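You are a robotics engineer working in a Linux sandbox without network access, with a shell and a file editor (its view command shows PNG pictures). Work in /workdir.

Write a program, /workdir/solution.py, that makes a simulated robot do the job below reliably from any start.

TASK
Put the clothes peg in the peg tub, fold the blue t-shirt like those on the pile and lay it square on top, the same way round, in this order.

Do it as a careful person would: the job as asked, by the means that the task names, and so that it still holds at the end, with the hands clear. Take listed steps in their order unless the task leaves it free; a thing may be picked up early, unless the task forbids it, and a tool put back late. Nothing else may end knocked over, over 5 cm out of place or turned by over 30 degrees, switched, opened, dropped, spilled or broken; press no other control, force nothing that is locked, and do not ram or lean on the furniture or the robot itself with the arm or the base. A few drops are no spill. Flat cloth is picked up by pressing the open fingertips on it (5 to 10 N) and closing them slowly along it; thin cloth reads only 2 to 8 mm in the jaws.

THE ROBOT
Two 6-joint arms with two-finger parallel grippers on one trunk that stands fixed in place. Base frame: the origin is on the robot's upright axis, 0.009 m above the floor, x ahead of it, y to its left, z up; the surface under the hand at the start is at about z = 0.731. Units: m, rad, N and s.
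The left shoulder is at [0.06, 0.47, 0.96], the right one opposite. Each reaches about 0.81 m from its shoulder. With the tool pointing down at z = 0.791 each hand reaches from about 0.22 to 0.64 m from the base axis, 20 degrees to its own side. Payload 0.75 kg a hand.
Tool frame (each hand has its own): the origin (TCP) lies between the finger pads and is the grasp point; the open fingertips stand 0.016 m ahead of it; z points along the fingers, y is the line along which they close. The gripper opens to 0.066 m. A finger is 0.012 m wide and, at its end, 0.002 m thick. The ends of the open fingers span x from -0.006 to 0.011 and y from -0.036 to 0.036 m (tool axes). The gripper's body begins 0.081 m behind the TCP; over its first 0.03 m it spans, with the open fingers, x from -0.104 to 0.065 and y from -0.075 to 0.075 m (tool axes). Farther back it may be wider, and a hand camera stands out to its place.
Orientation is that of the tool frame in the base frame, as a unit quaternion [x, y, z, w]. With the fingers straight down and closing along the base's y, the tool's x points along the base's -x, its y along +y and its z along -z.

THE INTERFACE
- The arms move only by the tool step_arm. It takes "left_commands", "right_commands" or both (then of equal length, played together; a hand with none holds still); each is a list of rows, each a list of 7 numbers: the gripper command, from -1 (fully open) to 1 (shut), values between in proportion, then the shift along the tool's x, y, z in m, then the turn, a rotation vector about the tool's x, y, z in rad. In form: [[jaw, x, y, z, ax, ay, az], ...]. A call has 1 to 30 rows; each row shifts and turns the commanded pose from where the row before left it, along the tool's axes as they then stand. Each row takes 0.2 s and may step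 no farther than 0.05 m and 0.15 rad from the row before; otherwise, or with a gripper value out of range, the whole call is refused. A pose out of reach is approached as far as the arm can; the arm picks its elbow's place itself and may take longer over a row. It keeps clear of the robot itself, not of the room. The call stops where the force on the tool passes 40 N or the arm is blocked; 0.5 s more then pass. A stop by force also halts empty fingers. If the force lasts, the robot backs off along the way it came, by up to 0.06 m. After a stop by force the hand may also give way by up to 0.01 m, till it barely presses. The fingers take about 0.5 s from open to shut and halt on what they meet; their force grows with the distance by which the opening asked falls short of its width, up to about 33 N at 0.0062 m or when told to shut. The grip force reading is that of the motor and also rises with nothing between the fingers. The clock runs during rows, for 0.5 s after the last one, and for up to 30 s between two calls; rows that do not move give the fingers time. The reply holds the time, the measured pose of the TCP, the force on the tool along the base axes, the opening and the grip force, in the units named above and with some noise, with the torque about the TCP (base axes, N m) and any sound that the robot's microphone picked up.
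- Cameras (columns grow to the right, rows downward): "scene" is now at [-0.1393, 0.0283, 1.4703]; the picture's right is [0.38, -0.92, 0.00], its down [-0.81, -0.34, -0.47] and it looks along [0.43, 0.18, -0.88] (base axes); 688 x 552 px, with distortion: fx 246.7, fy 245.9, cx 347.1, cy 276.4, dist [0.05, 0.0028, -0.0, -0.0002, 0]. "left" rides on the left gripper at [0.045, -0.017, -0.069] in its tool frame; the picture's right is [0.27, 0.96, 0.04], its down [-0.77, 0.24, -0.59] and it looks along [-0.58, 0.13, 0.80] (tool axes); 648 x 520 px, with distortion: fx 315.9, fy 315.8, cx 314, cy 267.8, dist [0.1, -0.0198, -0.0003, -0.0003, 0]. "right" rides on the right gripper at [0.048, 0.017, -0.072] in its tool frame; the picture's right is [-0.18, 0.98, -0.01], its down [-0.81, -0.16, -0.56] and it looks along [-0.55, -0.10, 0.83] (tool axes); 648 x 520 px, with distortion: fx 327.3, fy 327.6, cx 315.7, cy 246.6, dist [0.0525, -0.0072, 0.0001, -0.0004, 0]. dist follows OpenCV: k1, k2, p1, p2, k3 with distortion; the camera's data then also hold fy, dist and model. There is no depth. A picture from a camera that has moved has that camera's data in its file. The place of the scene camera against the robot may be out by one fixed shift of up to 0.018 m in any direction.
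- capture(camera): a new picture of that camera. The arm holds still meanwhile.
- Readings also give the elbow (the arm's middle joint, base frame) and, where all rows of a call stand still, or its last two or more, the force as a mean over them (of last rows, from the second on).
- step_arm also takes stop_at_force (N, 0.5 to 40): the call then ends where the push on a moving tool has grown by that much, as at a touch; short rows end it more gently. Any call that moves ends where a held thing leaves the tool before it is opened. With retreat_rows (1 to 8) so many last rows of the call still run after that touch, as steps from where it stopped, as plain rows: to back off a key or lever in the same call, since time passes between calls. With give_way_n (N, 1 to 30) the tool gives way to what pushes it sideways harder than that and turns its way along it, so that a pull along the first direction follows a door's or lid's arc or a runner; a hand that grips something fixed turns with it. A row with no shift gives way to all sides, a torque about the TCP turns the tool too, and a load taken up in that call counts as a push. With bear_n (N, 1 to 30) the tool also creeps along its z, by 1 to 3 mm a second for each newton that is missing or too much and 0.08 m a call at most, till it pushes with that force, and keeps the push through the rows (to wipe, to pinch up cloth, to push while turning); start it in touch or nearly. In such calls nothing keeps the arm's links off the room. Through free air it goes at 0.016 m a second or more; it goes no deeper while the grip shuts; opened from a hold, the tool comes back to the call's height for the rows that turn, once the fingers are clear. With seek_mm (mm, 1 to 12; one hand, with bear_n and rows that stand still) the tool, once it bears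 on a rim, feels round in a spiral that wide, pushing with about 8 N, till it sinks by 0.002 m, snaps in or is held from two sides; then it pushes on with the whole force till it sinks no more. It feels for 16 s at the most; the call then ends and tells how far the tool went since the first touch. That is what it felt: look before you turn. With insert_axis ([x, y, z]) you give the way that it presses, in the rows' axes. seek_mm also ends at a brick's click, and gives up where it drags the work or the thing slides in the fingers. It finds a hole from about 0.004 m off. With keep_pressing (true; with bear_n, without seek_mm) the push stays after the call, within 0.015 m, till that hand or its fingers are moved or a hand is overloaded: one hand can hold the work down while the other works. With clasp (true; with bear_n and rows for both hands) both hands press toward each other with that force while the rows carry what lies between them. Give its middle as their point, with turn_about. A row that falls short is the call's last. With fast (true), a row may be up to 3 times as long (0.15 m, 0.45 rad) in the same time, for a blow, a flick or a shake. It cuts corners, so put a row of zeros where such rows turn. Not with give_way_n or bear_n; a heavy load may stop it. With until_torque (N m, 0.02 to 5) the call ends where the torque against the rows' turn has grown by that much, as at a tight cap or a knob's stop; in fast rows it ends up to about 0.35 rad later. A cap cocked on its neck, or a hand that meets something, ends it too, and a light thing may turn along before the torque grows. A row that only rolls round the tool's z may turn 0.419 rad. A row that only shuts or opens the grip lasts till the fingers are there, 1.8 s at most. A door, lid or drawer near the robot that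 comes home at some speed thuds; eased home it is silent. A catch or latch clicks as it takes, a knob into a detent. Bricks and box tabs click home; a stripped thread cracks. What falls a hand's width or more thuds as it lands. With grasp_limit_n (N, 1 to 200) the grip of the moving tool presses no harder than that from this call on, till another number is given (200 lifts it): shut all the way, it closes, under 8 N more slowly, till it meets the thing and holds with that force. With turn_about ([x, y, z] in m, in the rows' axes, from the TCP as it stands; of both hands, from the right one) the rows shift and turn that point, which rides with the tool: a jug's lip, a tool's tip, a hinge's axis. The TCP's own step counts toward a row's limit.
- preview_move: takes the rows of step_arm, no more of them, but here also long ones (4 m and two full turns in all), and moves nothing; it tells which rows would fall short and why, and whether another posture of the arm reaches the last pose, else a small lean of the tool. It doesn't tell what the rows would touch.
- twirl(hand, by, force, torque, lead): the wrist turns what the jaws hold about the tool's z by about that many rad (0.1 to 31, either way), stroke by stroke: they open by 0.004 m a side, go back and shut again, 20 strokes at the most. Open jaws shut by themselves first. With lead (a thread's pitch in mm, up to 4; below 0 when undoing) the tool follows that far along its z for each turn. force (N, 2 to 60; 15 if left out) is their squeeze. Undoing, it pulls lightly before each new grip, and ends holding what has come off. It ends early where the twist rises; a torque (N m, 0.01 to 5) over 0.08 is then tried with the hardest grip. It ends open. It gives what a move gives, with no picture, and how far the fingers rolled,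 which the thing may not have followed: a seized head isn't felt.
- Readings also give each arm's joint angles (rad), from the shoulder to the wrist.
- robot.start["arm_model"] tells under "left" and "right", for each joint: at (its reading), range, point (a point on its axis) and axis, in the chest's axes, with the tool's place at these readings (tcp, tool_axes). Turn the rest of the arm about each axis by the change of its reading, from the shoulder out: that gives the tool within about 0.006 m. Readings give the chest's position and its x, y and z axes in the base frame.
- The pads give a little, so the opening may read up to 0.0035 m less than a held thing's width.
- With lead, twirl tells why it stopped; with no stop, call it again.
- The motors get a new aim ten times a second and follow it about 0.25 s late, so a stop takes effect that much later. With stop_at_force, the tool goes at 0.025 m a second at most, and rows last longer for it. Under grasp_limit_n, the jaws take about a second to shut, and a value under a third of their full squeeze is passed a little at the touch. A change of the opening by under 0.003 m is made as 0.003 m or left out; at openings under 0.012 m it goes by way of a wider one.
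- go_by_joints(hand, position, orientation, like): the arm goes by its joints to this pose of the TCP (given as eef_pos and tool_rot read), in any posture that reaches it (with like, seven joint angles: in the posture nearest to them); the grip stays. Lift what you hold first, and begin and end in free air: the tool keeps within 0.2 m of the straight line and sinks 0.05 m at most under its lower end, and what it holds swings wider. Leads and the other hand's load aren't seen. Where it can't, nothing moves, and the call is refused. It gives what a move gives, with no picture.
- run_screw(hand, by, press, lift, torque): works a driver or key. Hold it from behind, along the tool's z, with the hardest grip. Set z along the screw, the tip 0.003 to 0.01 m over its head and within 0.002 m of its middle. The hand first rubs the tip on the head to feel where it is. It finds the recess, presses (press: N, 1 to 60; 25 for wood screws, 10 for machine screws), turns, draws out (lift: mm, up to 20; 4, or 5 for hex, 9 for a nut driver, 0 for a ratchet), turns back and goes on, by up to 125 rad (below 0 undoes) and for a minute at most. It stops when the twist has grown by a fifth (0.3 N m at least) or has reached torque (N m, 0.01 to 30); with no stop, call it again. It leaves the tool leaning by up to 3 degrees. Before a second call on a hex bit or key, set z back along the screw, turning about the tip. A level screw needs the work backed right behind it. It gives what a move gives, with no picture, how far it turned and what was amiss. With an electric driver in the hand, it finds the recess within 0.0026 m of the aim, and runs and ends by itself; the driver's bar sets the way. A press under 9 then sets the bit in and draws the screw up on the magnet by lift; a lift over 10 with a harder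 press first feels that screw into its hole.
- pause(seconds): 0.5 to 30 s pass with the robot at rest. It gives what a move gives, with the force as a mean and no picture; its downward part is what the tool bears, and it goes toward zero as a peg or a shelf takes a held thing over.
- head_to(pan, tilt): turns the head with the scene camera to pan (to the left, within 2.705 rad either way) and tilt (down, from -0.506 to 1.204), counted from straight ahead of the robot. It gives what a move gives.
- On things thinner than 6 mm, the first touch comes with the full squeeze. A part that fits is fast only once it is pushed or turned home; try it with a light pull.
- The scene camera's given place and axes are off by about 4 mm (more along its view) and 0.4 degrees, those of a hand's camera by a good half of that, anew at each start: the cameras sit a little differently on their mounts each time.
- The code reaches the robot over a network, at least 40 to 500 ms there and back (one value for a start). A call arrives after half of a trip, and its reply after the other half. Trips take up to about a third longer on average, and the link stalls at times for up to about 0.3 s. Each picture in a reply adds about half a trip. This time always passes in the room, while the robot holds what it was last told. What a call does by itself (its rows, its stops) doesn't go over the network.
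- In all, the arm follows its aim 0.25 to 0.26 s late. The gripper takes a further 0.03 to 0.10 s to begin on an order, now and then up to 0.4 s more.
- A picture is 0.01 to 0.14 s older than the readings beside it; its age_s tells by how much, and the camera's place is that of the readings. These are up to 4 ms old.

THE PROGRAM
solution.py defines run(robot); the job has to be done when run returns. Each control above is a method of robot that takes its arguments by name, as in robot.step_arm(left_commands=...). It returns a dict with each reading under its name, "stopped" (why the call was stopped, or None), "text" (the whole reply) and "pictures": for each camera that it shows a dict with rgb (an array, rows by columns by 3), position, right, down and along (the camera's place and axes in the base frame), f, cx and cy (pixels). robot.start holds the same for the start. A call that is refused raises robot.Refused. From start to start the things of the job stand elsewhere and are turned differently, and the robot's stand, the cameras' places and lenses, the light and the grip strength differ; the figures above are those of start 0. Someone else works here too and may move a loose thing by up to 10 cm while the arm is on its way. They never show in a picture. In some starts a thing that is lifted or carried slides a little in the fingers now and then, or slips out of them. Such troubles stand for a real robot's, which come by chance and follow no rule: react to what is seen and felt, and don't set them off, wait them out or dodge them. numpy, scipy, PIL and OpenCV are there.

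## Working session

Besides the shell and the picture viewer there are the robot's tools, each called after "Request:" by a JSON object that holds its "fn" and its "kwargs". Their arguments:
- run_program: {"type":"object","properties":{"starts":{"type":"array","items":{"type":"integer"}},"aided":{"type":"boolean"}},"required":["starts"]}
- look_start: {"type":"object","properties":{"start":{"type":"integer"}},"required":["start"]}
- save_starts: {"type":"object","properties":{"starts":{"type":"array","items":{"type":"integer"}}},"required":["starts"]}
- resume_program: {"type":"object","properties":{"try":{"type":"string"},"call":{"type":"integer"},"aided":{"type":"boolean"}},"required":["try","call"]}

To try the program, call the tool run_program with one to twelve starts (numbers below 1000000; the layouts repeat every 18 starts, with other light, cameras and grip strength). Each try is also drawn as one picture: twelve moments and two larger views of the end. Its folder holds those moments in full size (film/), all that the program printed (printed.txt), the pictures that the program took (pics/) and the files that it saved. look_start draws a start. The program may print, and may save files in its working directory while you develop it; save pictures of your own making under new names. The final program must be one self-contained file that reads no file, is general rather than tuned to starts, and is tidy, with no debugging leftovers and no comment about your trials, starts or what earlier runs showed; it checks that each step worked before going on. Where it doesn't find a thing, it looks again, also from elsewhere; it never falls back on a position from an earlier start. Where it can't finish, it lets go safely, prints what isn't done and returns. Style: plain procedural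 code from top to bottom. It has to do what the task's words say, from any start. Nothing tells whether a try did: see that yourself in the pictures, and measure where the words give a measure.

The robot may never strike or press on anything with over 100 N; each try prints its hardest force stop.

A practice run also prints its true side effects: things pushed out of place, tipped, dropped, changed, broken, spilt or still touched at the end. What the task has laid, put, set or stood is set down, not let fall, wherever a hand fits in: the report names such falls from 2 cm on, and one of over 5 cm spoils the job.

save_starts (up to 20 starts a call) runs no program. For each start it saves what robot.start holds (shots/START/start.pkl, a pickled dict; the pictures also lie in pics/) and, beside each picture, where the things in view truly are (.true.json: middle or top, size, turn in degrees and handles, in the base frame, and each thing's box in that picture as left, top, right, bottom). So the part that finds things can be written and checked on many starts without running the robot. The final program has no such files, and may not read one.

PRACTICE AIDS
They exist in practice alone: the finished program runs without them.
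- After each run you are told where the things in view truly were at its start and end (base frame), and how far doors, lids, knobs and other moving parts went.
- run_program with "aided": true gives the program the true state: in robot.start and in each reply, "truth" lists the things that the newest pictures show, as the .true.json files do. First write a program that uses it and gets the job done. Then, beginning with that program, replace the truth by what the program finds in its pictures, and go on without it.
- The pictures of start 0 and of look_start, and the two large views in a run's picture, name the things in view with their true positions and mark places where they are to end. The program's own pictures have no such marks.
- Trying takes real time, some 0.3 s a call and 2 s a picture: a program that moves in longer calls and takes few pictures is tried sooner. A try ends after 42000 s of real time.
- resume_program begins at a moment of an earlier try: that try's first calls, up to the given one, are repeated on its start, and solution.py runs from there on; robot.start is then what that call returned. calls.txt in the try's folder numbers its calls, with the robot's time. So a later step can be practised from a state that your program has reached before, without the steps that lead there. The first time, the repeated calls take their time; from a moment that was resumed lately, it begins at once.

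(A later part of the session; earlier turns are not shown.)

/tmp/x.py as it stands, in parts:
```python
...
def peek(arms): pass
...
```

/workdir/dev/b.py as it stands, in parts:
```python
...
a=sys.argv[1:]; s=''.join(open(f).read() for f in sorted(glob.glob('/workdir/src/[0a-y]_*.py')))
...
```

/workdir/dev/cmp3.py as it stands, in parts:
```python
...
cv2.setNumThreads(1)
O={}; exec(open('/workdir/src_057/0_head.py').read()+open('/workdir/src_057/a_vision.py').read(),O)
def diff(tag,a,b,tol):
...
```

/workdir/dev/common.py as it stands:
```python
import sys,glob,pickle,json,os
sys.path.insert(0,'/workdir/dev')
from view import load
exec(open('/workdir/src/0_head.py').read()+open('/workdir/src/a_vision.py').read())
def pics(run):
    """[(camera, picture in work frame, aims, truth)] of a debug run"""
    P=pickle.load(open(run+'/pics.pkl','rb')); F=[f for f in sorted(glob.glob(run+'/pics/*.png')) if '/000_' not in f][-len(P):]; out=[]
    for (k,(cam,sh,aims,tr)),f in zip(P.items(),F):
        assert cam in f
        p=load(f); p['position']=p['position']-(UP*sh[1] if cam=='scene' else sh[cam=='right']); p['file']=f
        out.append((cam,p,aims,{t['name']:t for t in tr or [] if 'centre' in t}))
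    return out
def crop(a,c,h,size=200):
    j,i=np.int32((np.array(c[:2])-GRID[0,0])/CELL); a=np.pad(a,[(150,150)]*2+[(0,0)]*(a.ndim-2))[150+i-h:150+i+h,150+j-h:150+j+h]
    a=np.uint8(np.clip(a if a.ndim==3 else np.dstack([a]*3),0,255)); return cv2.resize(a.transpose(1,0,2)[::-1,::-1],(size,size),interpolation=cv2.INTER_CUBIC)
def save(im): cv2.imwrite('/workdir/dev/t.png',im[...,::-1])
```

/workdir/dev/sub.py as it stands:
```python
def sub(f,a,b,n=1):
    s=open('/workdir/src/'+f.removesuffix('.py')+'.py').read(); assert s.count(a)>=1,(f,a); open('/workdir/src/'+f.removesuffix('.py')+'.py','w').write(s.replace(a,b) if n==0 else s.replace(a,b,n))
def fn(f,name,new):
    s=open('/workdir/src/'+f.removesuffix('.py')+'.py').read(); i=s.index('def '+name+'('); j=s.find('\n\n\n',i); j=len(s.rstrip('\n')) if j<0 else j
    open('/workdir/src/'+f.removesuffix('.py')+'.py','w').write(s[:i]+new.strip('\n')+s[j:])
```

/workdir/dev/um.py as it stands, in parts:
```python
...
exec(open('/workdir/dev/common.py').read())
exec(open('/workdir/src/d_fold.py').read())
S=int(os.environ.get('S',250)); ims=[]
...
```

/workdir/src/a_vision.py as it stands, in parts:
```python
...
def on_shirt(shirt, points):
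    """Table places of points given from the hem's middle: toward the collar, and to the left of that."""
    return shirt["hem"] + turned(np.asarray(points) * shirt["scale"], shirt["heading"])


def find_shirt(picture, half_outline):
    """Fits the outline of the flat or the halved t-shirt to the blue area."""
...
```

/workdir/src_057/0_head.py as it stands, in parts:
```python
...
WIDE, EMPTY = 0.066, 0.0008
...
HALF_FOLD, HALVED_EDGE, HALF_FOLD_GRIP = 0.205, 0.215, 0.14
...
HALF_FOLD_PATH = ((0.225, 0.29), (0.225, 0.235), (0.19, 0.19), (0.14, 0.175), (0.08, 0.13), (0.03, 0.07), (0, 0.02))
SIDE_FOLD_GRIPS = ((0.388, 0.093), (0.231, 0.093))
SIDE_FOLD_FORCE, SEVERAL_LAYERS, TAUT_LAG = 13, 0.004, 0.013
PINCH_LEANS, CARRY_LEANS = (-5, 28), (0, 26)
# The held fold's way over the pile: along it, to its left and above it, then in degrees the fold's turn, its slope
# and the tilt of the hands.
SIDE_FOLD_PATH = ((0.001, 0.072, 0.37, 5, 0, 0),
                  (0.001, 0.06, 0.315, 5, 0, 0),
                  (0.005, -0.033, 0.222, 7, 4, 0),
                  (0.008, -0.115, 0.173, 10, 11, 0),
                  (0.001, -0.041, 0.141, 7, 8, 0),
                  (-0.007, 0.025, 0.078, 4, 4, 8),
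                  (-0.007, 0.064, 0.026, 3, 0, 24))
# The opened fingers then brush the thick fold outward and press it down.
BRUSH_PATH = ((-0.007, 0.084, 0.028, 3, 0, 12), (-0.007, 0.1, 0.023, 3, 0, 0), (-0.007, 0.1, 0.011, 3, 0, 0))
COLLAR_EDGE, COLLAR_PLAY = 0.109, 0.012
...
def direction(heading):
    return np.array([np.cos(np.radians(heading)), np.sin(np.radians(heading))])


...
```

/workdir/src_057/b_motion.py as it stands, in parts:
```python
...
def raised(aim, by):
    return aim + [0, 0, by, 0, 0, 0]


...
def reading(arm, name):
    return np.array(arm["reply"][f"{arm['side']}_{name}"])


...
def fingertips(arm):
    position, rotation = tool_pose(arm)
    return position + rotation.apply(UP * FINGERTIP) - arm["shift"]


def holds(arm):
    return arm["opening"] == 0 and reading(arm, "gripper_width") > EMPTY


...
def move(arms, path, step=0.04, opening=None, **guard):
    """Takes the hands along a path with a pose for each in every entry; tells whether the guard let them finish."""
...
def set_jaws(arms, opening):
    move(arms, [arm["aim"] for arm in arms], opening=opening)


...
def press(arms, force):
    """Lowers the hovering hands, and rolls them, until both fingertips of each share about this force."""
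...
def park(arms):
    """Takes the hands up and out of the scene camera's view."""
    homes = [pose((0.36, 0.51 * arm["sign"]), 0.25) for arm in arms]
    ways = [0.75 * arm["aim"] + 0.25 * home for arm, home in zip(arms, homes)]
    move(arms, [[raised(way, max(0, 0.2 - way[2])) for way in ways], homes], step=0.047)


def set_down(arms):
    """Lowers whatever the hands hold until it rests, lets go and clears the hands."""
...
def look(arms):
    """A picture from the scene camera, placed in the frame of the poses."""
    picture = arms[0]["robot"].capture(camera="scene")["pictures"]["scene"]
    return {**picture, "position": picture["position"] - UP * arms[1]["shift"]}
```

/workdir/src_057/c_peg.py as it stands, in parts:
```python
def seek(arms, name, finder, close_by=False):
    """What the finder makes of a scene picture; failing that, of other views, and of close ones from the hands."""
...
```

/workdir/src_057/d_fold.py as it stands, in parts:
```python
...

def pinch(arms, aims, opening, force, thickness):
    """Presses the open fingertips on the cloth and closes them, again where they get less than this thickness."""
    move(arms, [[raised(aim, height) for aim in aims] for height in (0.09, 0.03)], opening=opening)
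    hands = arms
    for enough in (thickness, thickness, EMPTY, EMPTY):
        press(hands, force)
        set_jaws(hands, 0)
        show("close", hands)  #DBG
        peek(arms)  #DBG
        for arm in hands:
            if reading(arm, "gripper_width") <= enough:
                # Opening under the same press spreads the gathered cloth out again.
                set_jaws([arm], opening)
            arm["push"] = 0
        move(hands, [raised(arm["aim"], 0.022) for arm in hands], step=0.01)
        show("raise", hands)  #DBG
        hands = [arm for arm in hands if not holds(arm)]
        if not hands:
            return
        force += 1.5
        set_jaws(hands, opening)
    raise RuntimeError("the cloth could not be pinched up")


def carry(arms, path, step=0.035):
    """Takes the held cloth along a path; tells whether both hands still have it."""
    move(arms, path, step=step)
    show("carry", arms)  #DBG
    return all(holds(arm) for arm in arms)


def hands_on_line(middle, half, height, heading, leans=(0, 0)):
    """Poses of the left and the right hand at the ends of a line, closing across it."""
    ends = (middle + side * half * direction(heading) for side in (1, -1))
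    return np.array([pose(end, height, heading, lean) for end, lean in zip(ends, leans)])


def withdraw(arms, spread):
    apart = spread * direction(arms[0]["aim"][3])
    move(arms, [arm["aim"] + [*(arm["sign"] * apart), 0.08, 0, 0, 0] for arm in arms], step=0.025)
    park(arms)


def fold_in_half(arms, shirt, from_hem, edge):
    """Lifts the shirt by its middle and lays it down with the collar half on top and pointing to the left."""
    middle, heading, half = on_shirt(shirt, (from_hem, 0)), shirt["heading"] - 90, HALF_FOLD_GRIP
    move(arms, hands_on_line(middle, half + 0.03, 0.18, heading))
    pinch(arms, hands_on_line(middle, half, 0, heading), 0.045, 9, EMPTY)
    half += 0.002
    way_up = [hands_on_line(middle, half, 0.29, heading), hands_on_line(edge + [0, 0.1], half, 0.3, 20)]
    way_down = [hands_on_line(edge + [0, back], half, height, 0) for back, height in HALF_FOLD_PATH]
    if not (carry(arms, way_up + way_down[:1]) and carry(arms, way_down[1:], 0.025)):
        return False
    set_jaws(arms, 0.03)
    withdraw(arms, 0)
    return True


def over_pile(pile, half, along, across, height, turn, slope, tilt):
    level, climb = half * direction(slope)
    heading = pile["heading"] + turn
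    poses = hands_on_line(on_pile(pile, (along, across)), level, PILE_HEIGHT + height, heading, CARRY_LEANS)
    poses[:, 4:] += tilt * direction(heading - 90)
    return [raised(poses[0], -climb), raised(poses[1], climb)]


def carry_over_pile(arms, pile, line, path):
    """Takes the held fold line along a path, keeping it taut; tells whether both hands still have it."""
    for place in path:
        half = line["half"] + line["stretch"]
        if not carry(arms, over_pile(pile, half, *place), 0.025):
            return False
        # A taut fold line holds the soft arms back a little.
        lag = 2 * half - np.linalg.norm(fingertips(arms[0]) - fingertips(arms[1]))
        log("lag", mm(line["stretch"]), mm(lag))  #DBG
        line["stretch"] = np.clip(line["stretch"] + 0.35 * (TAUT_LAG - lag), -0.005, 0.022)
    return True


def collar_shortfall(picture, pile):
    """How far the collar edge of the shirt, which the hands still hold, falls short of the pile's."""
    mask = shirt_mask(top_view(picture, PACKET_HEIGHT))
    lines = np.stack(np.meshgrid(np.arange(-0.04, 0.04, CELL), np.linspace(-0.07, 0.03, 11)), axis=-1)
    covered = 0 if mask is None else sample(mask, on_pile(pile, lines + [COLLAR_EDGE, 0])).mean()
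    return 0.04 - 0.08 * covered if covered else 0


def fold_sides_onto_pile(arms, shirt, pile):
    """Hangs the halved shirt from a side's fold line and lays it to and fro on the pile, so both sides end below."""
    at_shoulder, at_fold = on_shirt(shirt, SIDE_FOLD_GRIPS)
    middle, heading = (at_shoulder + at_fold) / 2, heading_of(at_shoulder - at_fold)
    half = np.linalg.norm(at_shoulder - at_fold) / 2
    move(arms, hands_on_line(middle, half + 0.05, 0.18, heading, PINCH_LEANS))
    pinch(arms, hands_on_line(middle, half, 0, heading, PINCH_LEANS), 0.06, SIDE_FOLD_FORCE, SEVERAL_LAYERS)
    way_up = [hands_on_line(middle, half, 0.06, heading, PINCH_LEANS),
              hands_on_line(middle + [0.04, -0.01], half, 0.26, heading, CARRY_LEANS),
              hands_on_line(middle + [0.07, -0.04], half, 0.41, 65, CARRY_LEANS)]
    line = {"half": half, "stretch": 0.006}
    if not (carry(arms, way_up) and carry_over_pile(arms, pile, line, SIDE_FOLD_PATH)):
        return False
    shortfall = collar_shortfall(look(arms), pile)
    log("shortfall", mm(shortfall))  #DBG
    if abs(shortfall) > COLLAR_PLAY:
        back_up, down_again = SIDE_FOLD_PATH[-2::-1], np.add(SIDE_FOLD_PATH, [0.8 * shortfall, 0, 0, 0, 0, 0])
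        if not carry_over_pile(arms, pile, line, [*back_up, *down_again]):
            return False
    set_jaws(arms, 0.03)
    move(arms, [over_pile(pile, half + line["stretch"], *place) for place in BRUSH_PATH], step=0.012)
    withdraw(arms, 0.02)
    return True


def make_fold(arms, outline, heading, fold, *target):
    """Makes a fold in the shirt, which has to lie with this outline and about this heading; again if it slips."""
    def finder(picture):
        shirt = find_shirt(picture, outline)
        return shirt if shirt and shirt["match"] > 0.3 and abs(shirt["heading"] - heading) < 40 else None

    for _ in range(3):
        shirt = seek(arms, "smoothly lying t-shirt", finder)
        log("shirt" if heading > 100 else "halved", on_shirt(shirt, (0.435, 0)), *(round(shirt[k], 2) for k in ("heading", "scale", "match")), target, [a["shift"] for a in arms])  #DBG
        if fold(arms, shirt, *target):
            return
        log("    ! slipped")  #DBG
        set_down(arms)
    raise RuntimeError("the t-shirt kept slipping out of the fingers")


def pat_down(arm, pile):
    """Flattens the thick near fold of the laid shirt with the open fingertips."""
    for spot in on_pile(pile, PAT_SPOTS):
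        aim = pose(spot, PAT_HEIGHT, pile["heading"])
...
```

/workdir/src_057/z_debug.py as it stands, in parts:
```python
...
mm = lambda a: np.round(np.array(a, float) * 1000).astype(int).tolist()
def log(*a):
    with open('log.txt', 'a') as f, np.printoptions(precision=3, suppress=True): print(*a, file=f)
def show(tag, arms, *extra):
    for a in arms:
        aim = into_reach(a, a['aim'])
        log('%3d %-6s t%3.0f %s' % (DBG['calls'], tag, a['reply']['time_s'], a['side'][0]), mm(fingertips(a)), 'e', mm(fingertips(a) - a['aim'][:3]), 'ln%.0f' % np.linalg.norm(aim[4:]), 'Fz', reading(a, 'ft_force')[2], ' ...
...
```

```bash
cd /workdir && cat > /tmp/e.py <<'EOF'
exec(open('/workdir/dev/sub.py').read())
sub('0_head.py','PINCH_LEANS, CARRY_LEANS = (-5, 28), (0, 26)','PINCH_LEANS, CARRY_LEANS = (-5, 21), (0, 26)')
sub('0_head.py','''SIDE_FOLD_PATH = ((0.001, 0.072, 0.37, 5, 0, 0),
                  (0.001, 0.06, 0.315, 5, 0, 0),
                  (0.005, -0.033, 0.222, 7, 4, 0),
                  (0.008, -0.115, 0.173, 10, 11, 0),
                  (0.001, -0.041, 0.141, 7, 8, 0),
                  (-0.007, 0.025, 0.078, 4, 4, 8),
                  (-0.007, 0.064, 0.026, 3, 0, 24))''','''SIDE_FOLD_PATH = ((0.001, 0.068, 0.37, 5, 0, 0),
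                  (0.001, 0.056, 0.315, 5, 0, 0),
                  (0.005, -0.037, 0.222, 7, 4, 0),
                  (0.008, -0.119, 0.173, 10, 11, 0),
                  (0.001, -0.045, 0.141, 7, 8, 0),
                  (-0.007, 0.021, 0.078, 4, 4, 8),
                  (-0.007, 0.06, 0.026, 3, 0, 24))''')
sub('0_head.py','BRUSH_PATH = ((-0.007, 0.084, 0.028, 3, 0, 12), (-0.007, 0.1, 0.023, 3, 0, 0), (-0.007, 0.1, 0.011, 3, 0, 0))',
 'BRUSH_PATH = ((-0.007, 0.08, 0.028, 3, 0, 12), (-0.007, 0.096, 0.023, 3, 0, 0), (-0.007, 0.096, 0.011, 3, 0, 0))')
fn('d_fold.py','pinch','''
def pinch(arms, aims, opening, force, thickness):
    """Pinches up at least this thickness of cloth with each hand; gives the held line's middle and half length."""
    move(arms, [[raised(aim, height) for aim in aims] for height in (0.09, 0.03)], opening=opening)
    hands = arms
    for enough in (thickness, thickness, EMPTY, EMPTY):
        press(hands, force)
        set_jaws(hands, 0)
        show("close", hands)  #DBG
        peek(arms)  #DBG
        for arm in hands:
            if EMPTY < reading(arm, "gripper_width") <= enough:
                # Opening under the same press spreads the gathered cloth out again.
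                set_jaws([arm], opening)
            arm["push"] = 0
        move(hands, [raised(arm["aim"], 0.022) for arm in hands], step=0.01)
        show("raise", hands)  #DBG
        hands = [arm for arm in hands if not holds(arm)]
        if not hands:
            return line_between(*(arm["aim"][:2] for arm in arms))
        force += 1.5
        move(hands, [outward(arm, -0.008) for arm in hands], opening=opening)
    raise RuntimeError("the cloth could not be pinched up")
''')
fn('d_fold.py','carry','''
def carry(arms, path, step=0.035):
    move(arms, path, step=step)
    show("carry", arms)  #DBG
    if not all(holds(arm) for arm in arms):
        raise RuntimeError("the t-shirt slipped out of the fingers")
''')
fn('d_fold.py','withdraw','''
def withdraw(arms, spread):
    move(arms, [raised(outward(arm, spread), 0.08) for arm in arms], step=0.025)
    park(arms)
''')
s=open('src/d_fold.py').read()
i=s.index('def hands_on_line'); j=s.index('def withdraw'); h=s[i:j]; s=s[:i]+s[j:]
s=s.replace('def pinch(','''def line_between(one_end, other_end):
    return (one_end + other_end) / 2, np.linalg.norm(one_end - other_end) / 2


'''+h+'''def outward(arm, by):
    """The hand's pose, shifted along that line away from the other hand."""
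    return arm["aim"] + [*(arm["sign"] * by * direction(arm["aim"][3])), 0, 0, 0, 0]


def pinch(''')
open('src/d_fold.py','w').write(s)
fn('d_fold.py','fold_in_half','''
def fold_in_half(arms, shirt, from_hem, edge):
    """Lifts the shirt by its middle and lays it down with the collar half on top and pointing to the left."""
    middle, heading = on_shirt(shirt, (from_hem, 0)), shirt["heading"] - 90
    move(arms, hands_on_line(middle, HALF_FOLD_GRIP + 0.03, 0.18, heading))
    middle, half = pinch(arms, hands_on_line(middle, HALF_FOLD_GRIP, 0, heading), 0.045, 9, EMPTY)
    half += 0.002
    way_up = [hands_on_line(middle, half, 0.29, heading), hands_on_line(edge + [0, 0.1], half, 0.3, 20)]
    way_down = [hands_on_line(edge + [0, back], half, height, 0) for back, height in HALF_FOLD_PATH]
    carry(arms, way_up + way_down[:1])
    carry(arms, way_down[1:], 0.025)
    set_jaws(arms, 0.03)
    withdraw(arms, 0)
''')
fn('d_fold.py','carry_over_pile','''
def carry_over_pile(arms, pile, line, path):
    """Takes the held fold line along a path, keeping it taut."""
    for place in path:
        half = line["half"] + line["stretch"]
        carry(arms, over_pile(pile, half, *place), 0.025)
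        # A taut fold line holds the soft arms back a little.
        lag = 2 * half - np.linalg.norm(fingertips(arms[0]) - fingertips(arms[1]))
        log("lag", mm(line["stretch"]), mm(lag))  #DBG
        line["stretch"] = np.clip(line["stretch"] + 0.35 * (TAUT_LAG - lag), -0.005, 0.022)
''')
fn('d_fold.py','fold_sides_onto_pile','''
def fold_sides_onto_pile(arms, shirt, pile):
    """Hangs the halved shirt from a side's fold line and lays it to and fro on the pile, so both sides end below."""
    (middle, half), heading = line_between(*on_shirt(shirt, SIDE_FOLD_GRIPS)), shirt["heading"]
    move(arms, hands_on_line(middle, half + 0.05, 0.18, heading, PINCH_LEANS))
    grips = hands_on_line(middle, half, 0, heading, PINCH_LEANS)
    middle, half = pinch(arms, grips, 0.06, SIDE_FOLD_FORCE, SEVERAL_LAYERS)
    carry(arms, [hands_on_line(middle, half, 0.06, heading, PINCH_LEANS),
                 hands_on_line(middle + [0.04, -0.01], half, 0.26, heading, CARRY_LEANS),
                 hands_on_line(middle + [0.07, -0.04], half, 0.41, 65, CARRY_LEANS)])
    line = {"half": half, "stretch": 0.006}
    carry_over_pile(arms, pile, line, SIDE_FOLD_PATH)
    shortfall = collar_shortfall(look(arms), pile)
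    log("shortfall", mm(shortfall))  #DBG
    if abs(shortfall) > COLLAR_PLAY:
        back_up, down_again = SIDE_FOLD_PATH[-2::-1], np.add(SIDE_FOLD_PATH, [0.8 * shortfall, 0, 0, 0, 0, 0])
        carry_over_pile(arms, pile, line, [*back_up, *down_again])
    set_jaws(arms, 0.03)
    move(arms, [over_pile(pile, half + line["stretch"], *place) for place in BRUSH_PATH], step=0.012)
    withdraw(arms, 0.02)
''')
fn('d_fold.py','make_fold','''
def make_fold(arms, outline, heading, fold, *target):
    """Makes a fold in the shirt, which has to lie with this outline and about this heading; again if it fails."""
    def finder(picture):
        shirt = find_shirt(picture, outline)
        return shirt if shirt and shirt["match"] > 0.3 and abs(shirt["heading"] - heading) < 40 else None

    for last_try in (False, False, True):
        shirt = seek(arms, "smoothly lying t-shirt", finder)
        log("shirt" if heading > 100 else "halved", on_shirt(shirt, (0.435, 0)), *(round(shirt[k], 2) for k in ("heading", "scale", "match")), target, [a["shift"] for a in arms])  #DBG
        try:
            fold(arms, shirt, *target)
            return
        except RuntimeError:
            log("    ! fold failed", traceback.format_exc()[-60:])  #DBG
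            if last_try:
                raise
        set_down(arms)
''')
EOF
python3 /tmp/e.py && sed -n '/the shirt$/,/^def pat_down/p' src/d_fold.py | grep -v DBG | head -60; grep -n "outward" src/b_motion.py | head -3
echo 'SIDE=False
def peek(arms): pass' > /tmp/x.py; python3 dev/b.py /tmp/x.py
```

```text
# ---------------------------------------------------------------- the shirt

def line_between(one_end, other_end):
    return (one_end + other_end) / 2, np.linalg.norm(one_end - other_end) / 2


def hands_on_line(middle, half, height, heading, leans=(0, 0)):
    """Poses of the left and the right hand at the ends of a line, closing across it."""
    ends = (middle + side * half * direction(heading) for side in (1, -1))
    return np.array([pose(end, height, heading, lean) for end, lean in zip(ends, leans)])


def outward(arm, by):
    """The hand's pose, shifted along that line away from the other hand."""
    return arm["aim"] + [*(arm["sign"] * by * direction(arm["aim"][3])), 0, 0, 0, 0]


def pinch(arms, aims, opening, force, thickness):
    """Pinches up at least this thickness of cloth with each hand; gives the held line's middle and half length."""
    move(arms, [[raised(aim, height) for aim in aims] for height in (0.09, 0.03)], opening=opening)
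    hands = arms
    for enough in (thickness, thickness, EMPTY, EMPTY):
        press(hands, force)
        set_jaws(hands, 0)
        for arm in hands:
            if EMPTY < reading(arm, "gripper_width") <= enough:
                # Opening under the same press spreads the gathered cloth out again.
                set_jaws([arm], opening)
            arm["push"] = 0
        move(hands, [raised(arm["aim"], 0.022) for arm in hands], step=0.01)
        hands = [arm for arm in hands if not holds(arm)]
        if not hands:
            return line_between(*(arm["aim"][:2] for arm in arms))
        force += 1.5
        move(hands, [outward(arm, -0.008) for arm in hands], opening=opening)
    raise RuntimeError("the cloth could not be pinched up")


def carry(arms, path, step=0.035):
    move(arms, path, step=step)
    if not all(holds(arm) for arm in arms):
        raise RuntimeError("the t-shirt slipped out of the fingers")


def withdraw(arms, spread):
    move(arms, [raised(outward(arm, spread), 0.08) for arm in arms], step=0.025)
    park(arms)


def fold_in_half(arms, shirt, from_hem, edge):
    """Lifts the shirt by its middle and lays it down with the collar half on top and pointing to the left."""
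    middle, heading = on_shirt(shirt, (from_hem, 0)), shirt["heading"] - 90
    move(arms, hands_on_line(middle, HALF_FOLD_GRIP + 0.03, 0.18, heading))
    middle, half = pinch(arms, hands_on_line(middle, HALF_FOLD_GRIP, 0, heading), 0.045, 9, EMPTY)
    half += 0.002
    way_up = [hands_on_line(middle, half, 0.29, heading), hands_on_line(edge + [0, 0.1], half, 0.3, 20)]
    way_down = [hands_on_line(edge + [0, back], half, height, 0) for back, height in HALF_FOLD_PATH]
    carry(arms, way_up + way_down[:1])
    carry(arms, way_down[1:], 0.025)
    set_jaws(arms, 0.03)
46:    outward = direction(heading_of(from_shoulder(arm, aim)))
47:    options = aim + np.outer(np.arange(0, 85, 0.5), [0, 0, 0, 0, *outward])
51:        options[:, :2] -= 0.003 * outward
```

```bash
cd /workdir && sed -i 's/outward(arm/away_from_other_hand(arm/g' src/d_fold.py && cat > /tmp/e.py <<'EOF'
exec(open('/workdir/dev/sub.py').read())
sub('d_fold.py','''    """The hand's pose, shifted along that line away from the other hand."""\n''','')
EOF
python3 /tmp/e.py; python3 dev/b.py /tmp/x.py; grep -c away_from_other_hand solution.py; tail -3 solution.py
```

```text
3
STATE=None
SIDE=False
def peek(arms): pass
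```

Request:
{"fn": "run_program", "kwargs": {"starts": [482,437,429,472,467,468,434,418,388,390,464,475], "aided": true}}

```text
start 482: the program ran to its end; ended at 329 s after 214 calls; force stops 0; side effects: none; picture: runs/063_start482/film.png
truly, at the start (base frame, m): clothes peg middle [0.481, -0.272, 0.752], turned -9.0 degrees; peg tub top [0.555, 0.27, 0.747], turned -105.0 degrees; blue t-shirt middle [0.423, -0.048, 0.747], its own corners (two of the hem, then the upper outer ends) [[0.635, -0.234, 0.745], [0.67, 0.098, 0.745], [0.299, 0.167, 0.745], [0.28, -0.279, 0.746]], the middle of its top edge [0.228, -0.018, 0.745], 98% lying open; folded yellow t-shirt middle [0.315, -0.41, 0.775], turned -106.0 degrees; folded white t-shirt middle [0.313, -0.411, 0.753], turned -108.0 degrees; oil bottle middle [0.366, 0.331, 0.798], turned -41.0 degrees; shaker cap middle [0.289, 0.361, 0.753], turned -102.0 degrees
truly, at the end (base frame, m): blue t-shirt middle [0.331, -0.422, 0.797], its own corners (two of the hem, then the upper outer ends) [[0.413, -0.439, 0.788], [0.393, -0.472, 0.787], [0.381, -0.417, 0.786], [0.345, -0.469, 0.794]], the middle of its top edge [0.441, -0.466, 0.785], 29% lying open; folded yellow t-shirt middle [0.339, -0.414, 0.775], turned -114.0 degrees; folded white t-shirt middle [0.336, -0.412, 0.753], turned -115.0 degrees

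start 437: the program ran to its end; ended at 385 s after 249 calls; force stops 0; side effects: none; picture: runs/063_start437/film.png
truly, at the start (base frame, m): clothes peg middle [0.441, -0.191, 0.742], turned -42.0 degrees; peg tub top [0.654, 0.258, 0.737], turned -93.0 degrees; blue t-shirt middle [0.434, 0.04, 0.737], its own corners (two of the hem, then the upper outer ends) [[0.646, -0.152, 0.735], [0.675, 0.18, 0.736], [0.337, 0.294, 0.736], [0.269, -0.148, 0.735]], the middle of its top edge [0.285, 0.085, 0.745], 95% lying open; vinegar bottle middle [0.472, 0.387, 0.786], turned -61.0 degrees; oil bottle middle [0.375, 0.422, 0.786], turned -102.0 degrees; shaker cap middle [0.262, 0.411, 0.743], turned -105.0 degrees; folded yellow t-shirt middle [0.377, -0.36, 0.765], turned -99.0 degrees; folded white t-shirt middle [0.375, -0.361, 0.744], turned -101.0 degrees; peg tub middle [0.654, 0.258, 0.752], turned -93.0 degrees; shaker cap middle [0.267, 0.51, 0.743], turned -81.0 degrees; red cap middle [0.557, 0.5, 0.744], turned -35.0 degrees
truly, at the end (base frame, m): blue t-shirt middle [0.371, -0.359, 0.789], its own corners (two of the hem, then the upper outer ends) [[0.484, -0.344, 0.777], [0.438, -0.391, 0.777], [0.409, -0.326, 0.783], [0.389, -0.398, 0.788]], the middle of its top edge [0.482, -0.387, 0.777], 27% lying open; folded yellow t-shirt middle [0.379, -0.36, 0.765], turned -100.0 degrees; folded white t-shirt middle [0.379, -0.363, 0.744], turned -101.0 degrees

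start 429: the program ran to its end; ended at 355 s after 214 calls; force stops 0; side effects: none; picture: runs/063_start429/film.png
truly, at the start (base frame, m): clothes peg middle [0.478, -0.207, 0.741], turned -40.0 degrees; peg tub top [0.655, 0.264, 0.737], turned -119.0 degrees; blue t-shirt middle [0.417, 0.033, 0.737], its own corners (two of the hem, then the upper outer ends) [[0.633, -0.156, 0.735], [0.662, 0.176, 0.736], [0.323, 0.289, 0.735], [0.266, -0.108, 0.759]], the middle of its top edge [0.216, 0.044, 0.735], 100% lying open; folded yellow t-shirt middle [0.344, -0.365, 0.765], turned -91.0 degrees; folded white t-shirt middle [0.345, -0.361, 0.743], turned -94.0 degrees; oil bottle middle [0.345, 0.395, 0.789], turned -69.0 degrees
truly, at the end (base frame, m): blue t-shirt middle [0.34, -0.373, 0.787], its own corners (two of the hem, then the upper outer ends) [[0.426, -0.329, 0.777], [0.407, -0.387, 0.78], [0.416, -0.343, 0.776], [0.362, -0.402, 0.786]], the middle of its top edge [0.465, -0.364, 0.772], 31% lying open; folded yellow t-shirt middle [0.345, -0.366, 0.765], turned -90.0 degrees; folded white t-shirt middle [0.348, -0.363, 0.743], turned -91.0 degrees

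start 472: the program ran to its end; ended at 324 s after 227 calls; force stops 0; side effects: none; picture: runs/063_start472/film.png
truly, at the start (base frame, m): clothes peg middle [0.592, -0.2, 0.746], turned -7.0 degrees; peg tub top [0.566, 0.3, 0.742], turned -87.0 degrees; blue t-shirt middle [0.417, 0.041, 0.741], its own corners (two of the hem, then the upper outer ends) [[0.644, -0.13, 0.74], [0.652, 0.202, 0.741], [0.308, 0.265, 0.746], [0.295, -0.207, 0.741]], the middle of its top edge [0.215, 0.048, 0.74], 100% lying open; folded yellow t-shirt middle [0.379, -0.334, 0.77], turned -100.0 degrees; folded white t-shirt middle [0.378, -0.336, 0.748], turned -103.0 degrees; shaker cap middle [0.25, 0.414, 0.747], turned -47.0 degrees; vinegar bottle middle [0.375, 0.447, 0.788], turned -32.0 degrees; oil bottle middle [0.304, 0.463, 0.788], turned -53.0 degrees; peg tub middle [0.566, 0.3, 0.758], turned -87.0 degrees
truly, at the end (base frame, m): blue t-shirt middle [0.366, -0.326, 0.791], its own corners (two of the hem, then the upper outer ends) [[0.467, -0.316, 0.782], [0.451, -0.366, 0.781], [0.401, -0.298, 0.782], [0.378, -0.357, 0.789]], the middle of its top edge [0.478, -0.348, 0.782], 29% lying open; folded yellow t-shirt middle [0.381, -0.327, 0.77], turned -100.0 degrees; folded white t-shirt middle [0.378, -0.333, 0.748], turned -101.0 degrees

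start 467: the program ran to its end; ended at 381 s after 226 calls; force stops 0; side effects: none; picture: runs/063_start467/film.png
truly, at the start (base frame, m): clothes peg middle [0.487, -0.219, 0.755], turned 6.0 degrees; peg tub top [0.531, 0.345, 0.751], turned -101.0 degrees; blue t-shirt middle [0.429, 0.012, 0.75], its own corners (two of the hem, then the upper outer ends) [[0.668, -0.144, 0.748], [0.533, 0.052, 0.758], [0.312, 0.266, 0.749], [0.324, -0.239, 0.749]], the middle of its top edge [0.23, 0.011, 0.748], 98% lying open; oil bottle middle [0.334, 0.398, 0.799], turned -66.0 degrees; folded yellow t-shirt middle [0.441, -0.367, 0.778], turned -84.0 degrees; folded white t-shirt middle [0.441, -0.362, 0.757], turned -87.0 degrees; shaker cap middle [0.244, 0.394, 0.756], turned -78.0 degrees; vinegar bottle middle [0.422, 0.408, 0.799], turned -111.0 degrees; peg tub middle [0.531, 0.345, 0.767], turned -101.0 degrees; shaker cap middle [0.228, 0.489, 0.756], turned -98.0 degrees
truly, at the end (base frame, m): blue t-shirt middle [0.437, -0.366, 0.802], its own corners (two of the hem, then the upper outer ends) [[0.505, -0.365, 0.799], [0.507, -0.387, 0.804], [0.499, -0.354, 0.79], [0.467, -0.411, 0.812]], the middle of its top edge [0.556, -0.381, 0.79], 29% lying open; folded yellow t-shirt middle [0.447, -0.363, 0.778], turned -91.0 degrees; folded white t-shirt middle [0.448, -0.365, 0.757], turned -92.0 degrees

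start 468: the program ran to its end; ended at 326 s after 216 calls; force stops 0; side effects: none; picture: runs/063_start468/film.png
truly, at the start (base frame, m): clothes peg middle [0.473, -0.148, 0.739], turned -20.0 degrees; peg tub top [0.525, 0.372, 0.735], turned -113.0 degrees; blue t-shirt middle [0.422, 0.097, 0.734], its own corners (two of the hem, then the upper outer ends) [[0.66, -0.057, 0.733], [0.641, 0.274, 0.733], [0.289, 0.337, 0.733], [0.39, -0.059, 0.757]], the middle of its top edge [0.221, 0.079, 0.733], 100% lying open; peg tub middle [0.525, 0.372, 0.752], turned -113.0 degrees; vinegar bottle middle [0.403, 0.491, 0.787], turned -99.0 degrees; oil bottle middle [0.29, 0.473, 0.787], turned -74.0 degrees; folded yellow t-shirt middle [0.413, -0.313, 0.762], turned -79.0 degrees; folded white t-shirt middle [0.412, -0.306, 0.741], turned -82.0 degrees; shaker cap middle [0.227, 0.518, 0.741], turned -61.0 degrees; red cap middle [0.48, 0.6, 0.742], turned -106.0 degrees; cruet stand middle [0.343, 0.656, 0.806], turned -89.0 degrees
truly, at the end (base frame, m): blue t-shirt middle [0.403, -0.304, 0.788], its own corners (two of the hem, then the upper outer ends) [[0.494, -0.264, 0.774], [0.486, -0.295, 0.774], [0.45, -0.274, 0.775], [0.418, -0.338, 0.799]], the middle of its top edge [0.511, -0.297, 0.776], 27% lying open; folded yellow t-shirt middle [0.414, -0.309, 0.762], turned -86.0 degrees; folded white t-shirt middle [0.411, -0.307, 0.741], turned -86.0 degrees

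start 434: the program ran to its end; ended at 391 s after 233 calls; force stops 0; side effects: none; picture: runs/063_start434/film.png
truly, at the start (base frame, m): clothes peg middle [0.546, -0.133, 0.743], turned 3.0 degrees; peg tub top [0.541, 0.366, 0.739], turned -102.0 degrees; blue t-shirt middle [0.438, 0.065, 0.737], its own corners (two of the hem, then the upper outer ends) [[0.673, -0.096, 0.737], [0.666, 0.236, 0.737], [0.318, 0.315, 0.738], [0.328, -0.189, 0.738]], the middle of its top edge [0.235, 0.061, 0.737], 100% lying open; oil bottle middle [0.385, 0.476, 0.79], turned -104.0 degrees; folded yellow t-shirt middle [0.37, -0.349, 0.766], turned -97.0 degrees; peg tub middle [0.541, 0.366, 0.754], turned -102.0 degrees; vinegar bottle middle [0.465, 0.481, 0.79], turned -73.0 degrees; folded white t-shirt middle [0.368, -0.352, 0.745], turned -100.0 degrees; shaker cap middle [0.246, 0.43, 0.745], turned -131.0 degrees; red cap middle [0.538, 0.557, 0.746], turned -97.0 degrees
truly, at the end (base frame, m): blue t-shirt middle [0.369, -0.349, 0.79], its own corners (two of the hem, then the upper outer ends) [[0.456, -0.356, 0.778], [0.439, -0.381, 0.778], [0.414, -0.334, 0.778], [0.39, -0.405, 0.795]], the middle of its top edge [0.486, -0.372, 0.777], 29% lying open; folded yellow t-shirt middle [0.375, -0.35, 0.766], turned -103.0 degrees; folded white t-shirt middle [0.374, -0.352, 0.745], turned -104.0 degrees

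start 418: the program ran to its end; ended at 297 s after 209 calls; force stops 0; side effects: none; picture: runs/063_start418/film.png
truly, at the start (base frame, m): clothes peg middle [0.592, -0.2, 0.746], turned -7.0 degrees; peg tub top [0.566, 0.3, 0.742], turned -87.0 degrees; blue t-shirt middle [0.417, 0.041, 0.741], its own corners (two of the hem, then the upper outer ends) [[0.644, -0.13, 0.74], [0.652, 0.202, 0.741], [0.308, 0.265, 0.746], [0.295, -0.207, 0.741]], the middle of its top edge [0.215, 0.048, 0.74], 100% lying open; shaker cap middle [0.25, 0.414, 0.747], turned -47.0 degrees; vinegar bottle middle [0.375, 0.447, 0.788], turned -32.0 degrees; peg tub middle [0.566, 0.3, 0.758], turned -87.0 degrees; oil bottle middle [0.304, 0.463, 0.788], turned -53.0 degrees; folded yellow t-shirt middle [0.379, -0.334, 0.77], turned -100.0 degrees; folded white t-shirt middle [0.378, -0.336, 0.748], turned -103.0 degrees
truly, at the end (base frame, m): blue t-shirt middle [0.374, -0.317, 0.793], its own corners (two of the hem, then the upper outer ends) [[0.464, -0.309, 0.781], [0.449, -0.345, 0.781], [0.429, -0.288, 0.782], [0.374, -0.339, 0.789]], the middle of its top edge [0.486, -0.344, 0.782], 29% lying open; folded yellow t-shirt middle [0.387, -0.328, 0.77], turned -98.0 degrees; folded white t-shirt middle [0.383, -0.329, 0.748], turned -100.0 degrees

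start 388: the program ran to its end; ended at 376 s after 265 calls; force stops 0; side effects: none; picture: runs/063_start388/film.png
truly, at the start (base frame, m): clothes peg middle [0.481, -0.145, 0.749], turned -36.0 degrees; peg tub top [0.57, 0.334, 0.745], turned -81.0 degrees; blue t-shirt middle [0.435, 0.069, 0.744], its own corners (two of the hem, then the upper outer ends) [[0.66, -0.109, 0.743], [0.671, 0.224, 0.743], [0.327, 0.32, 0.743], [0.313, -0.063, 0.762]], the middle of its top edge [0.233, 0.069, 0.743], 100% lying open; oil bottle middle [0.34, 0.419, 0.797], turned -100.0 degrees; folded yellow t-shirt middle [0.45, -0.346, 0.772], turned -89.0 degrees; folded white t-shirt middle [0.448, -0.342, 0.751], turned -92.0 degrees; shaker cap middle [0.254, 0.444, 0.751], turned -135.0 degrees; peg tub middle [0.57, 0.334, 0.761], turned -81.0 degrees; vinegar bottle middle [0.465, 0.495, 0.797], turned -93.0 degrees
truly, at the end (base frame, m): blue t-shirt middle [0.422, -0.352, 0.795], its own corners (two of the hem, then the upper outer ends) [[0.374, -0.386, 0.803], [0.416, -0.327, 0.786], [0.477, -0.321, 0.783], [0.496, -0.381, 0.79]], the middle of its top edge [0.567, -0.385, 0.784], 32% lying open; folded yellow t-shirt middle [0.456, -0.342, 0.772], turned -92.0 degrees; folded white t-shirt middle [0.455, -0.343, 0.751], turned -92.0 degrees
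Not done: folding the t-shirt neatly onto the pile (the folded t-shirt does not lie square on the pile).

start 390: the program ran to its end; ended at 315 s after 192 calls; force stops 0; side effects: none; picture: runs/063_start390/film.png
truly, at the start (base frame, m): clothes peg middle [0.462, -0.138, 0.746], turned 12.0 degrees; peg tub top [0.472, 0.372, 0.742], turned -57.0 degrees; blue t-shirt middle [0.41, 0.064, 0.74], its own corners (two of the hem, then the upper outer ends) [[0.65, -0.091, 0.74], [0.634, 0.242, 0.74], [0.284, 0.311, 0.741], [0.308, -0.193, 0.741]], the middle of its top edge [0.208, 0.055, 0.74], 100% lying open; peg tub middle [0.472, 0.372, 0.759], turned -57.0 degrees; oil bottle middle [0.323, 0.46, 0.788], turned -103.0 degrees; vinegar bottle middle [0.427, 0.47, 0.788], turned -69.0 degrees; folded yellow t-shirt middle [0.421, -0.323, 0.769], turned -84.0 degrees; folded white t-shirt middle [0.421, -0.318, 0.748], turned -87.0 degrees
truly, at the end (base frame, m): blue t-shirt middle [0.413, -0.324, 0.793], its own corners (two of the hem, then the upper outer ends) [[0.491, -0.304, 0.788], [0.474, -0.326, 0.785], [0.465, -0.304, 0.783], [0.456, -0.368, 0.791]], the middle of its top edge [0.532, -0.308, 0.781], 31% lying open; folded yellow t-shirt middle [0.421, -0.325, 0.769], turned -87.0 degrees; folded white t-shirt middle [0.423, -0.32, 0.748], turned -87.0 degrees

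start 464: the program ran to its end; ended at 352 s after 236 calls; force stops 0; side effects: none; picture: runs/063_start464/film.png
truly, at the start (base frame, m): clothes peg middle [0.481, -0.272, 0.752], turned -9.0 degrees; peg tub top [0.555, 0.27, 0.747], turned -105.0 degrees; blue t-shirt middle [0.423, -0.048, 0.747], its own corners (two of the hem, then the upper outer ends) [[0.635, -0.234, 0.745], [0.67, 0.098, 0.745], [0.299, 0.167, 0.745], [0.28, -0.279, 0.746]], the middle of its top edge [0.228, -0.018, 0.745], 98% lying open; folded yellow t-shirt middle [0.315, -0.41, 0.775], turned -106.0 degrees; folded white t-shirt middle [0.313, -0.411, 0.753], turned -108.0 degrees; oil bottle middle [0.366, 0.331, 0.798], turned -41.0 degrees; shaker cap middle [0.289, 0.361, 0.753], turned -102.0 degrees
truly, at the end (base frame, m): blue t-shirt middle [0.34, -0.423, 0.797], its own corners (two of the hem, then the upper outer ends) [[0.444, -0.439, 0.787], [0.405, -0.469, 0.786], [0.394, -0.413, 0.786], [0.349, -0.476, 0.794]], the middle of its top edge [0.448, -0.468, 0.785], 30% lying open; folded yellow t-shirt middle [0.347, -0.417, 0.775], turned -115.0 degrees; folded white t-shirt middle [0.344, -0.414, 0.753], turned -116.0 degrees

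start 475: the program ran to its end; ended at 418 s after 240 calls; force stops 0; side effects: none; picture: runs/063_start475/film.png
truly, at the start (base frame, m): clothes peg middle [0.531, -0.106, 0.747], turned -3.0 degrees; peg tub top [0.492, 0.349, 0.743], turned -72.0 degrees; blue t-shirt middle [0.413, 0.095, 0.741], its own corners (two of the hem, then the upper outer ends) [[0.656, -0.054, 0.74], [0.632, 0.278, 0.741], [0.28, 0.339, 0.742], [0.317, -0.165, 0.742]], the middle of its top edge [0.211, 0.081, 0.74], 100% lying open; peg tub middle [0.492, 0.349, 0.758], turned -72.0 degrees; oil bottle middle [0.293, 0.474, 0.795], turned -75.0 degrees; vinegar bottle middle [0.393, 0.504, 0.795], turned -79.0 degrees; shaker cap middle [0.236, 0.525, 0.749], turned -75.0 degrees; folded yellow t-shirt middle [0.49, -0.296, 0.77], turned -76.0 degrees; red cap middle [0.494, 0.567, 0.75], turned -41.0 degrees; folded white t-shirt middle [0.489, -0.287, 0.749], turned -79.0 degrees
truly, at the end (base frame, m): blue t-shirt middle [0.481, -0.301, 0.793], its own corners (two of the hem, then the upper outer ends) [[0.563, -0.26, 0.782], [0.575, -0.315, 0.791], [0.52, -0.267, 0.781], [0.521, -0.338, 0.793]], the middle of its top edge [0.592, -0.278, 0.782], 29% lying open; folded yellow t-shirt middle [0.494, -0.295, 0.77], turned -78.0 degrees; folded white t-shirt middle [0.494, -0.287, 0.749], turned -79.0 degrees
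```

```bash
cd /workdir && cat dev/m.py | head -30; python3 dev/m.py 063; for r in runs/063*; do echo "== $r $(grep -c close $r/log.txt) closes; $(grep '!' $r/log.txt | grep -v ' ! *t' | cut -c1-70 | head -3 | tr '\n' '|')"; grep close $r/log.txt | awk '{printf "%s:%s ", $4=="l"||$4=="r"?$4:$5, $NF}'; echo; done
```

```text
"""m.py RUNPREFIX.. : packet outline in the pile's frame right after the lay"""
exec(open('/workdir/dev/common.py').read())
import ast
S=int(os.environ.get('S',220)); ims=[]; D=[]
for run in sorted(sum([glob.glob('/workdir/runs/'+a+'*') for a in sys.argv[1:]],[])):
    if not os.path.exists(run+'/laid.pkl'): print(run,'no lay'); continue
    P=pics(run); K=list(pickle.load(open(run+'/pics.pkl','rb'))); b,_,(home,pile)=pickle.load(open(run+'/laid.pkl','rb'))
    p=[p for k,p in zip(K,P) if p[0]=='scene' and k>b][0]
    v=top_view(p[1],.058); m=shirt_mask(v); m=ndimage.binary_fill_holes(m|ndimage.binary_dilation(find_packet(p[1])&(tint(v,RED,GREEN)>.12),iterations=2)&find_packet(p[1])); q=turned(GRID[m]-pile['middle'],-pile['heading'])*1000
    L=open(run+'/log.txt').read(); var=re.search('variant (.*)',L)[1]; top=re.search('TRUE laid.*top (.*)',L); top=int(top[1]) if top else 0
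    ed=lambda ax,c:(lambda z:(z.min(),z.max()) if len(z) else (0,0))(q[abs(q[:,ax]-c)<8,1-ax])
    sides=np.array([ed(0,c) for c in(-80,-10,65)]); ends=np.array([ed(1,c) for c in(-50,0,60)])
    fill=len(q)*4/np.prod(cv2.minAreaRect(np.float32(q))[1]); pr=find_print(top_view(p[1],.07),ndimage.binary_dilation(m))
    o=(tint(v,RED,BLUE)>.25)&m; pr=turned(GRID[o].mean(0)-pile['middle'],-pile['heading'])*1000
    row=np.r_[sides[:,0],sides[:,1],ends[:,0],ends[:,1],pr,fill*100,top]; D.append((run,var,row)); r=np.int32(row.round())
    print(run.split('start')[-1],'R',r[:3],'L',r[3:6],'N',r[6:9],'F',r[9:12],'pr',r[12:14],'fill',r[14],'top',top,'neck',(re.search(r'TRUE laid.*neck (.*?\])',L) or '  ')[1],''.join('0+-'[u] for u in ast.literal_eval(re.search(r"'U': (.*?\])",var)[1])) if "'U'" in var else '')
    g=np.linspace(.15,-.15,S); pts=pile['middle']+turned(np.stack(np.meshgrid(g,g,indexing='ij'),-1),pile['heading'])
    im=np.uint8(np.clip(np.dstack([sample(v[...,c],pts) for c in range(3)]),0,255)); f=lambda x:int((.15-x)/.3*S)
    cv2.rectangle(im,(f(.0945),f(.1145)),(f(-.0945),f(-.1145)),(255,255,255),1); cv2.putText(im,run.split('start')[-1]+' %d'%top,(4,16),0,.55,(255,255,255),2); ims.append(im)
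A=np.array([d[2] for d in D]); print('mean',np.int32(A.mean(0).round()),'\nsd  ',np.int32(A.std(0).round())); pickle.dump(D,open('/tmp/m.pkl','wb'))
C=int(os.environ.get('C',6)); ims+=[0*ims[0]]*(-len(ims)%C); save(np.vstack([np.hstack(ims[i:i+C]) for i in range(0,len(ims),C)]))
388 R [-86 -92 -95] L [94 83 85] N [-153 -143 -146] F [102 109 106] pr [-26 -18] fill 91 top 39 neck [113, -39] 
390 R [-105  -95  -93] L [100 100 104] N [-121 -115 -113] F [122 120 112] pr [-33  12] fill 87 top 45 neck [112, 10] 
418 R [-70 -88 -92] L [115 103  93] N [-109 -110 -107] F [105  94 105] pr [-41   0] fill 88 top 40 neck [100, -3] 
429 R [ -94 -104 -110] L [86 92 91] N [-111 -112 -101] F [120 112 115] pr [-29 -13] fill 89 top 39 neck [119, 3] 
434 R [ -95  -88 -100] L [101  97  96] N [-112 -112 -104] F [120 102 112] pr [-36  11] fill 88 top 42 neck [113, 4] 
437 R [-76 -94 -96] L [98 94 92] N [ -98 -102 -102] F [106 108 108] pr [-23  -2] fill 93 top 52 neck [106, -9] 
464 R [ -93 -102 -104] L [87 88 88] N [-103 -106 -102] F [108 102 114] pr [-35  -4] fill 92 top 34 neck [112, -4] 
467 R [-80 -95 -95] L [102  95  89] N [-116 -113 -114] F [109 101 110] pr [-35   5] fill 87 top 40 neck [109, -14] 
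468 R [-86 -94 -88] L [103 104 102] N [ -94 -108 -114] F [ 99 100 100] pr [-27  -3] fill 90 top 55 neck [98, 6] 
472 R [-94 -96 -98] L [103  99  95] N [-110 -112 -109] F [99 92 99] pr [-49  -3] fill 94 top 37 neck [98, -2] 
475 R [-86 -95 -99] L [99 99 97] N [-118 -121 -119] F [105 106 105] pr [-31   0] fill 92 top 32 neck [99, -4] 
482 R [ -92 -100 -103] L [89 89 87] N [-108 -104 -103] F [110 112 113] pr [-25  -6] fill 94 top 37 neck [114, -5] 
mean [ -88  -95  -98   98   95   93 -113 -113 -111  109  105  108  -32   -2
   90   41] 
sd   [ 9  5  6  8  6  6 14 10 12  8  8  5  7  8  3  6]
== runs/063_start388 4 closes;     ! looking again for smoothly lying t-shirt|
l:3.2 r:2.6 l:5.3 r:6.0 
== runs/063_start390 4 closes; 
l:3.6 r:6.5 l:6.5 r:6.9 
== runs/063_start418 4 closes; 
l:4.1 r:7.2 l:7.0 r:7.8 
== runs/063_start429 4 closes; 
l:7.8 r:7.6 l:6.7 r:6.2 
== runs/063_start434 4 closes; 
l:3.2 r:3.9 l:7.7 r:6.6 
== runs/063_start437 5 closes; 
l:6.6 r:3.3 l:6.6 r:3.6 r:6.6 
== runs/063_start464 4 closes; 
l:4.4 r:3.4 l:6.5 r:6.0 
== runs/063_start467 4 closes; 
l:7.4 r:3.4 l:7.0 r:6.8 
== runs/063_start468 4 closes; 
l:6.5 r:3.4 l:7.4 r:7.4 
== runs/063_start472 4 closes; 
l:4.3 r:7.1 l:7.3 r:6.7 
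== runs/063_start475 4 closes; 
l:7.3 r:3.1 l:7.0 r:4.7 
== runs/063_start482 4 closes; 
l:7.4 r:3.6 l:6.8 r:6.1 
```

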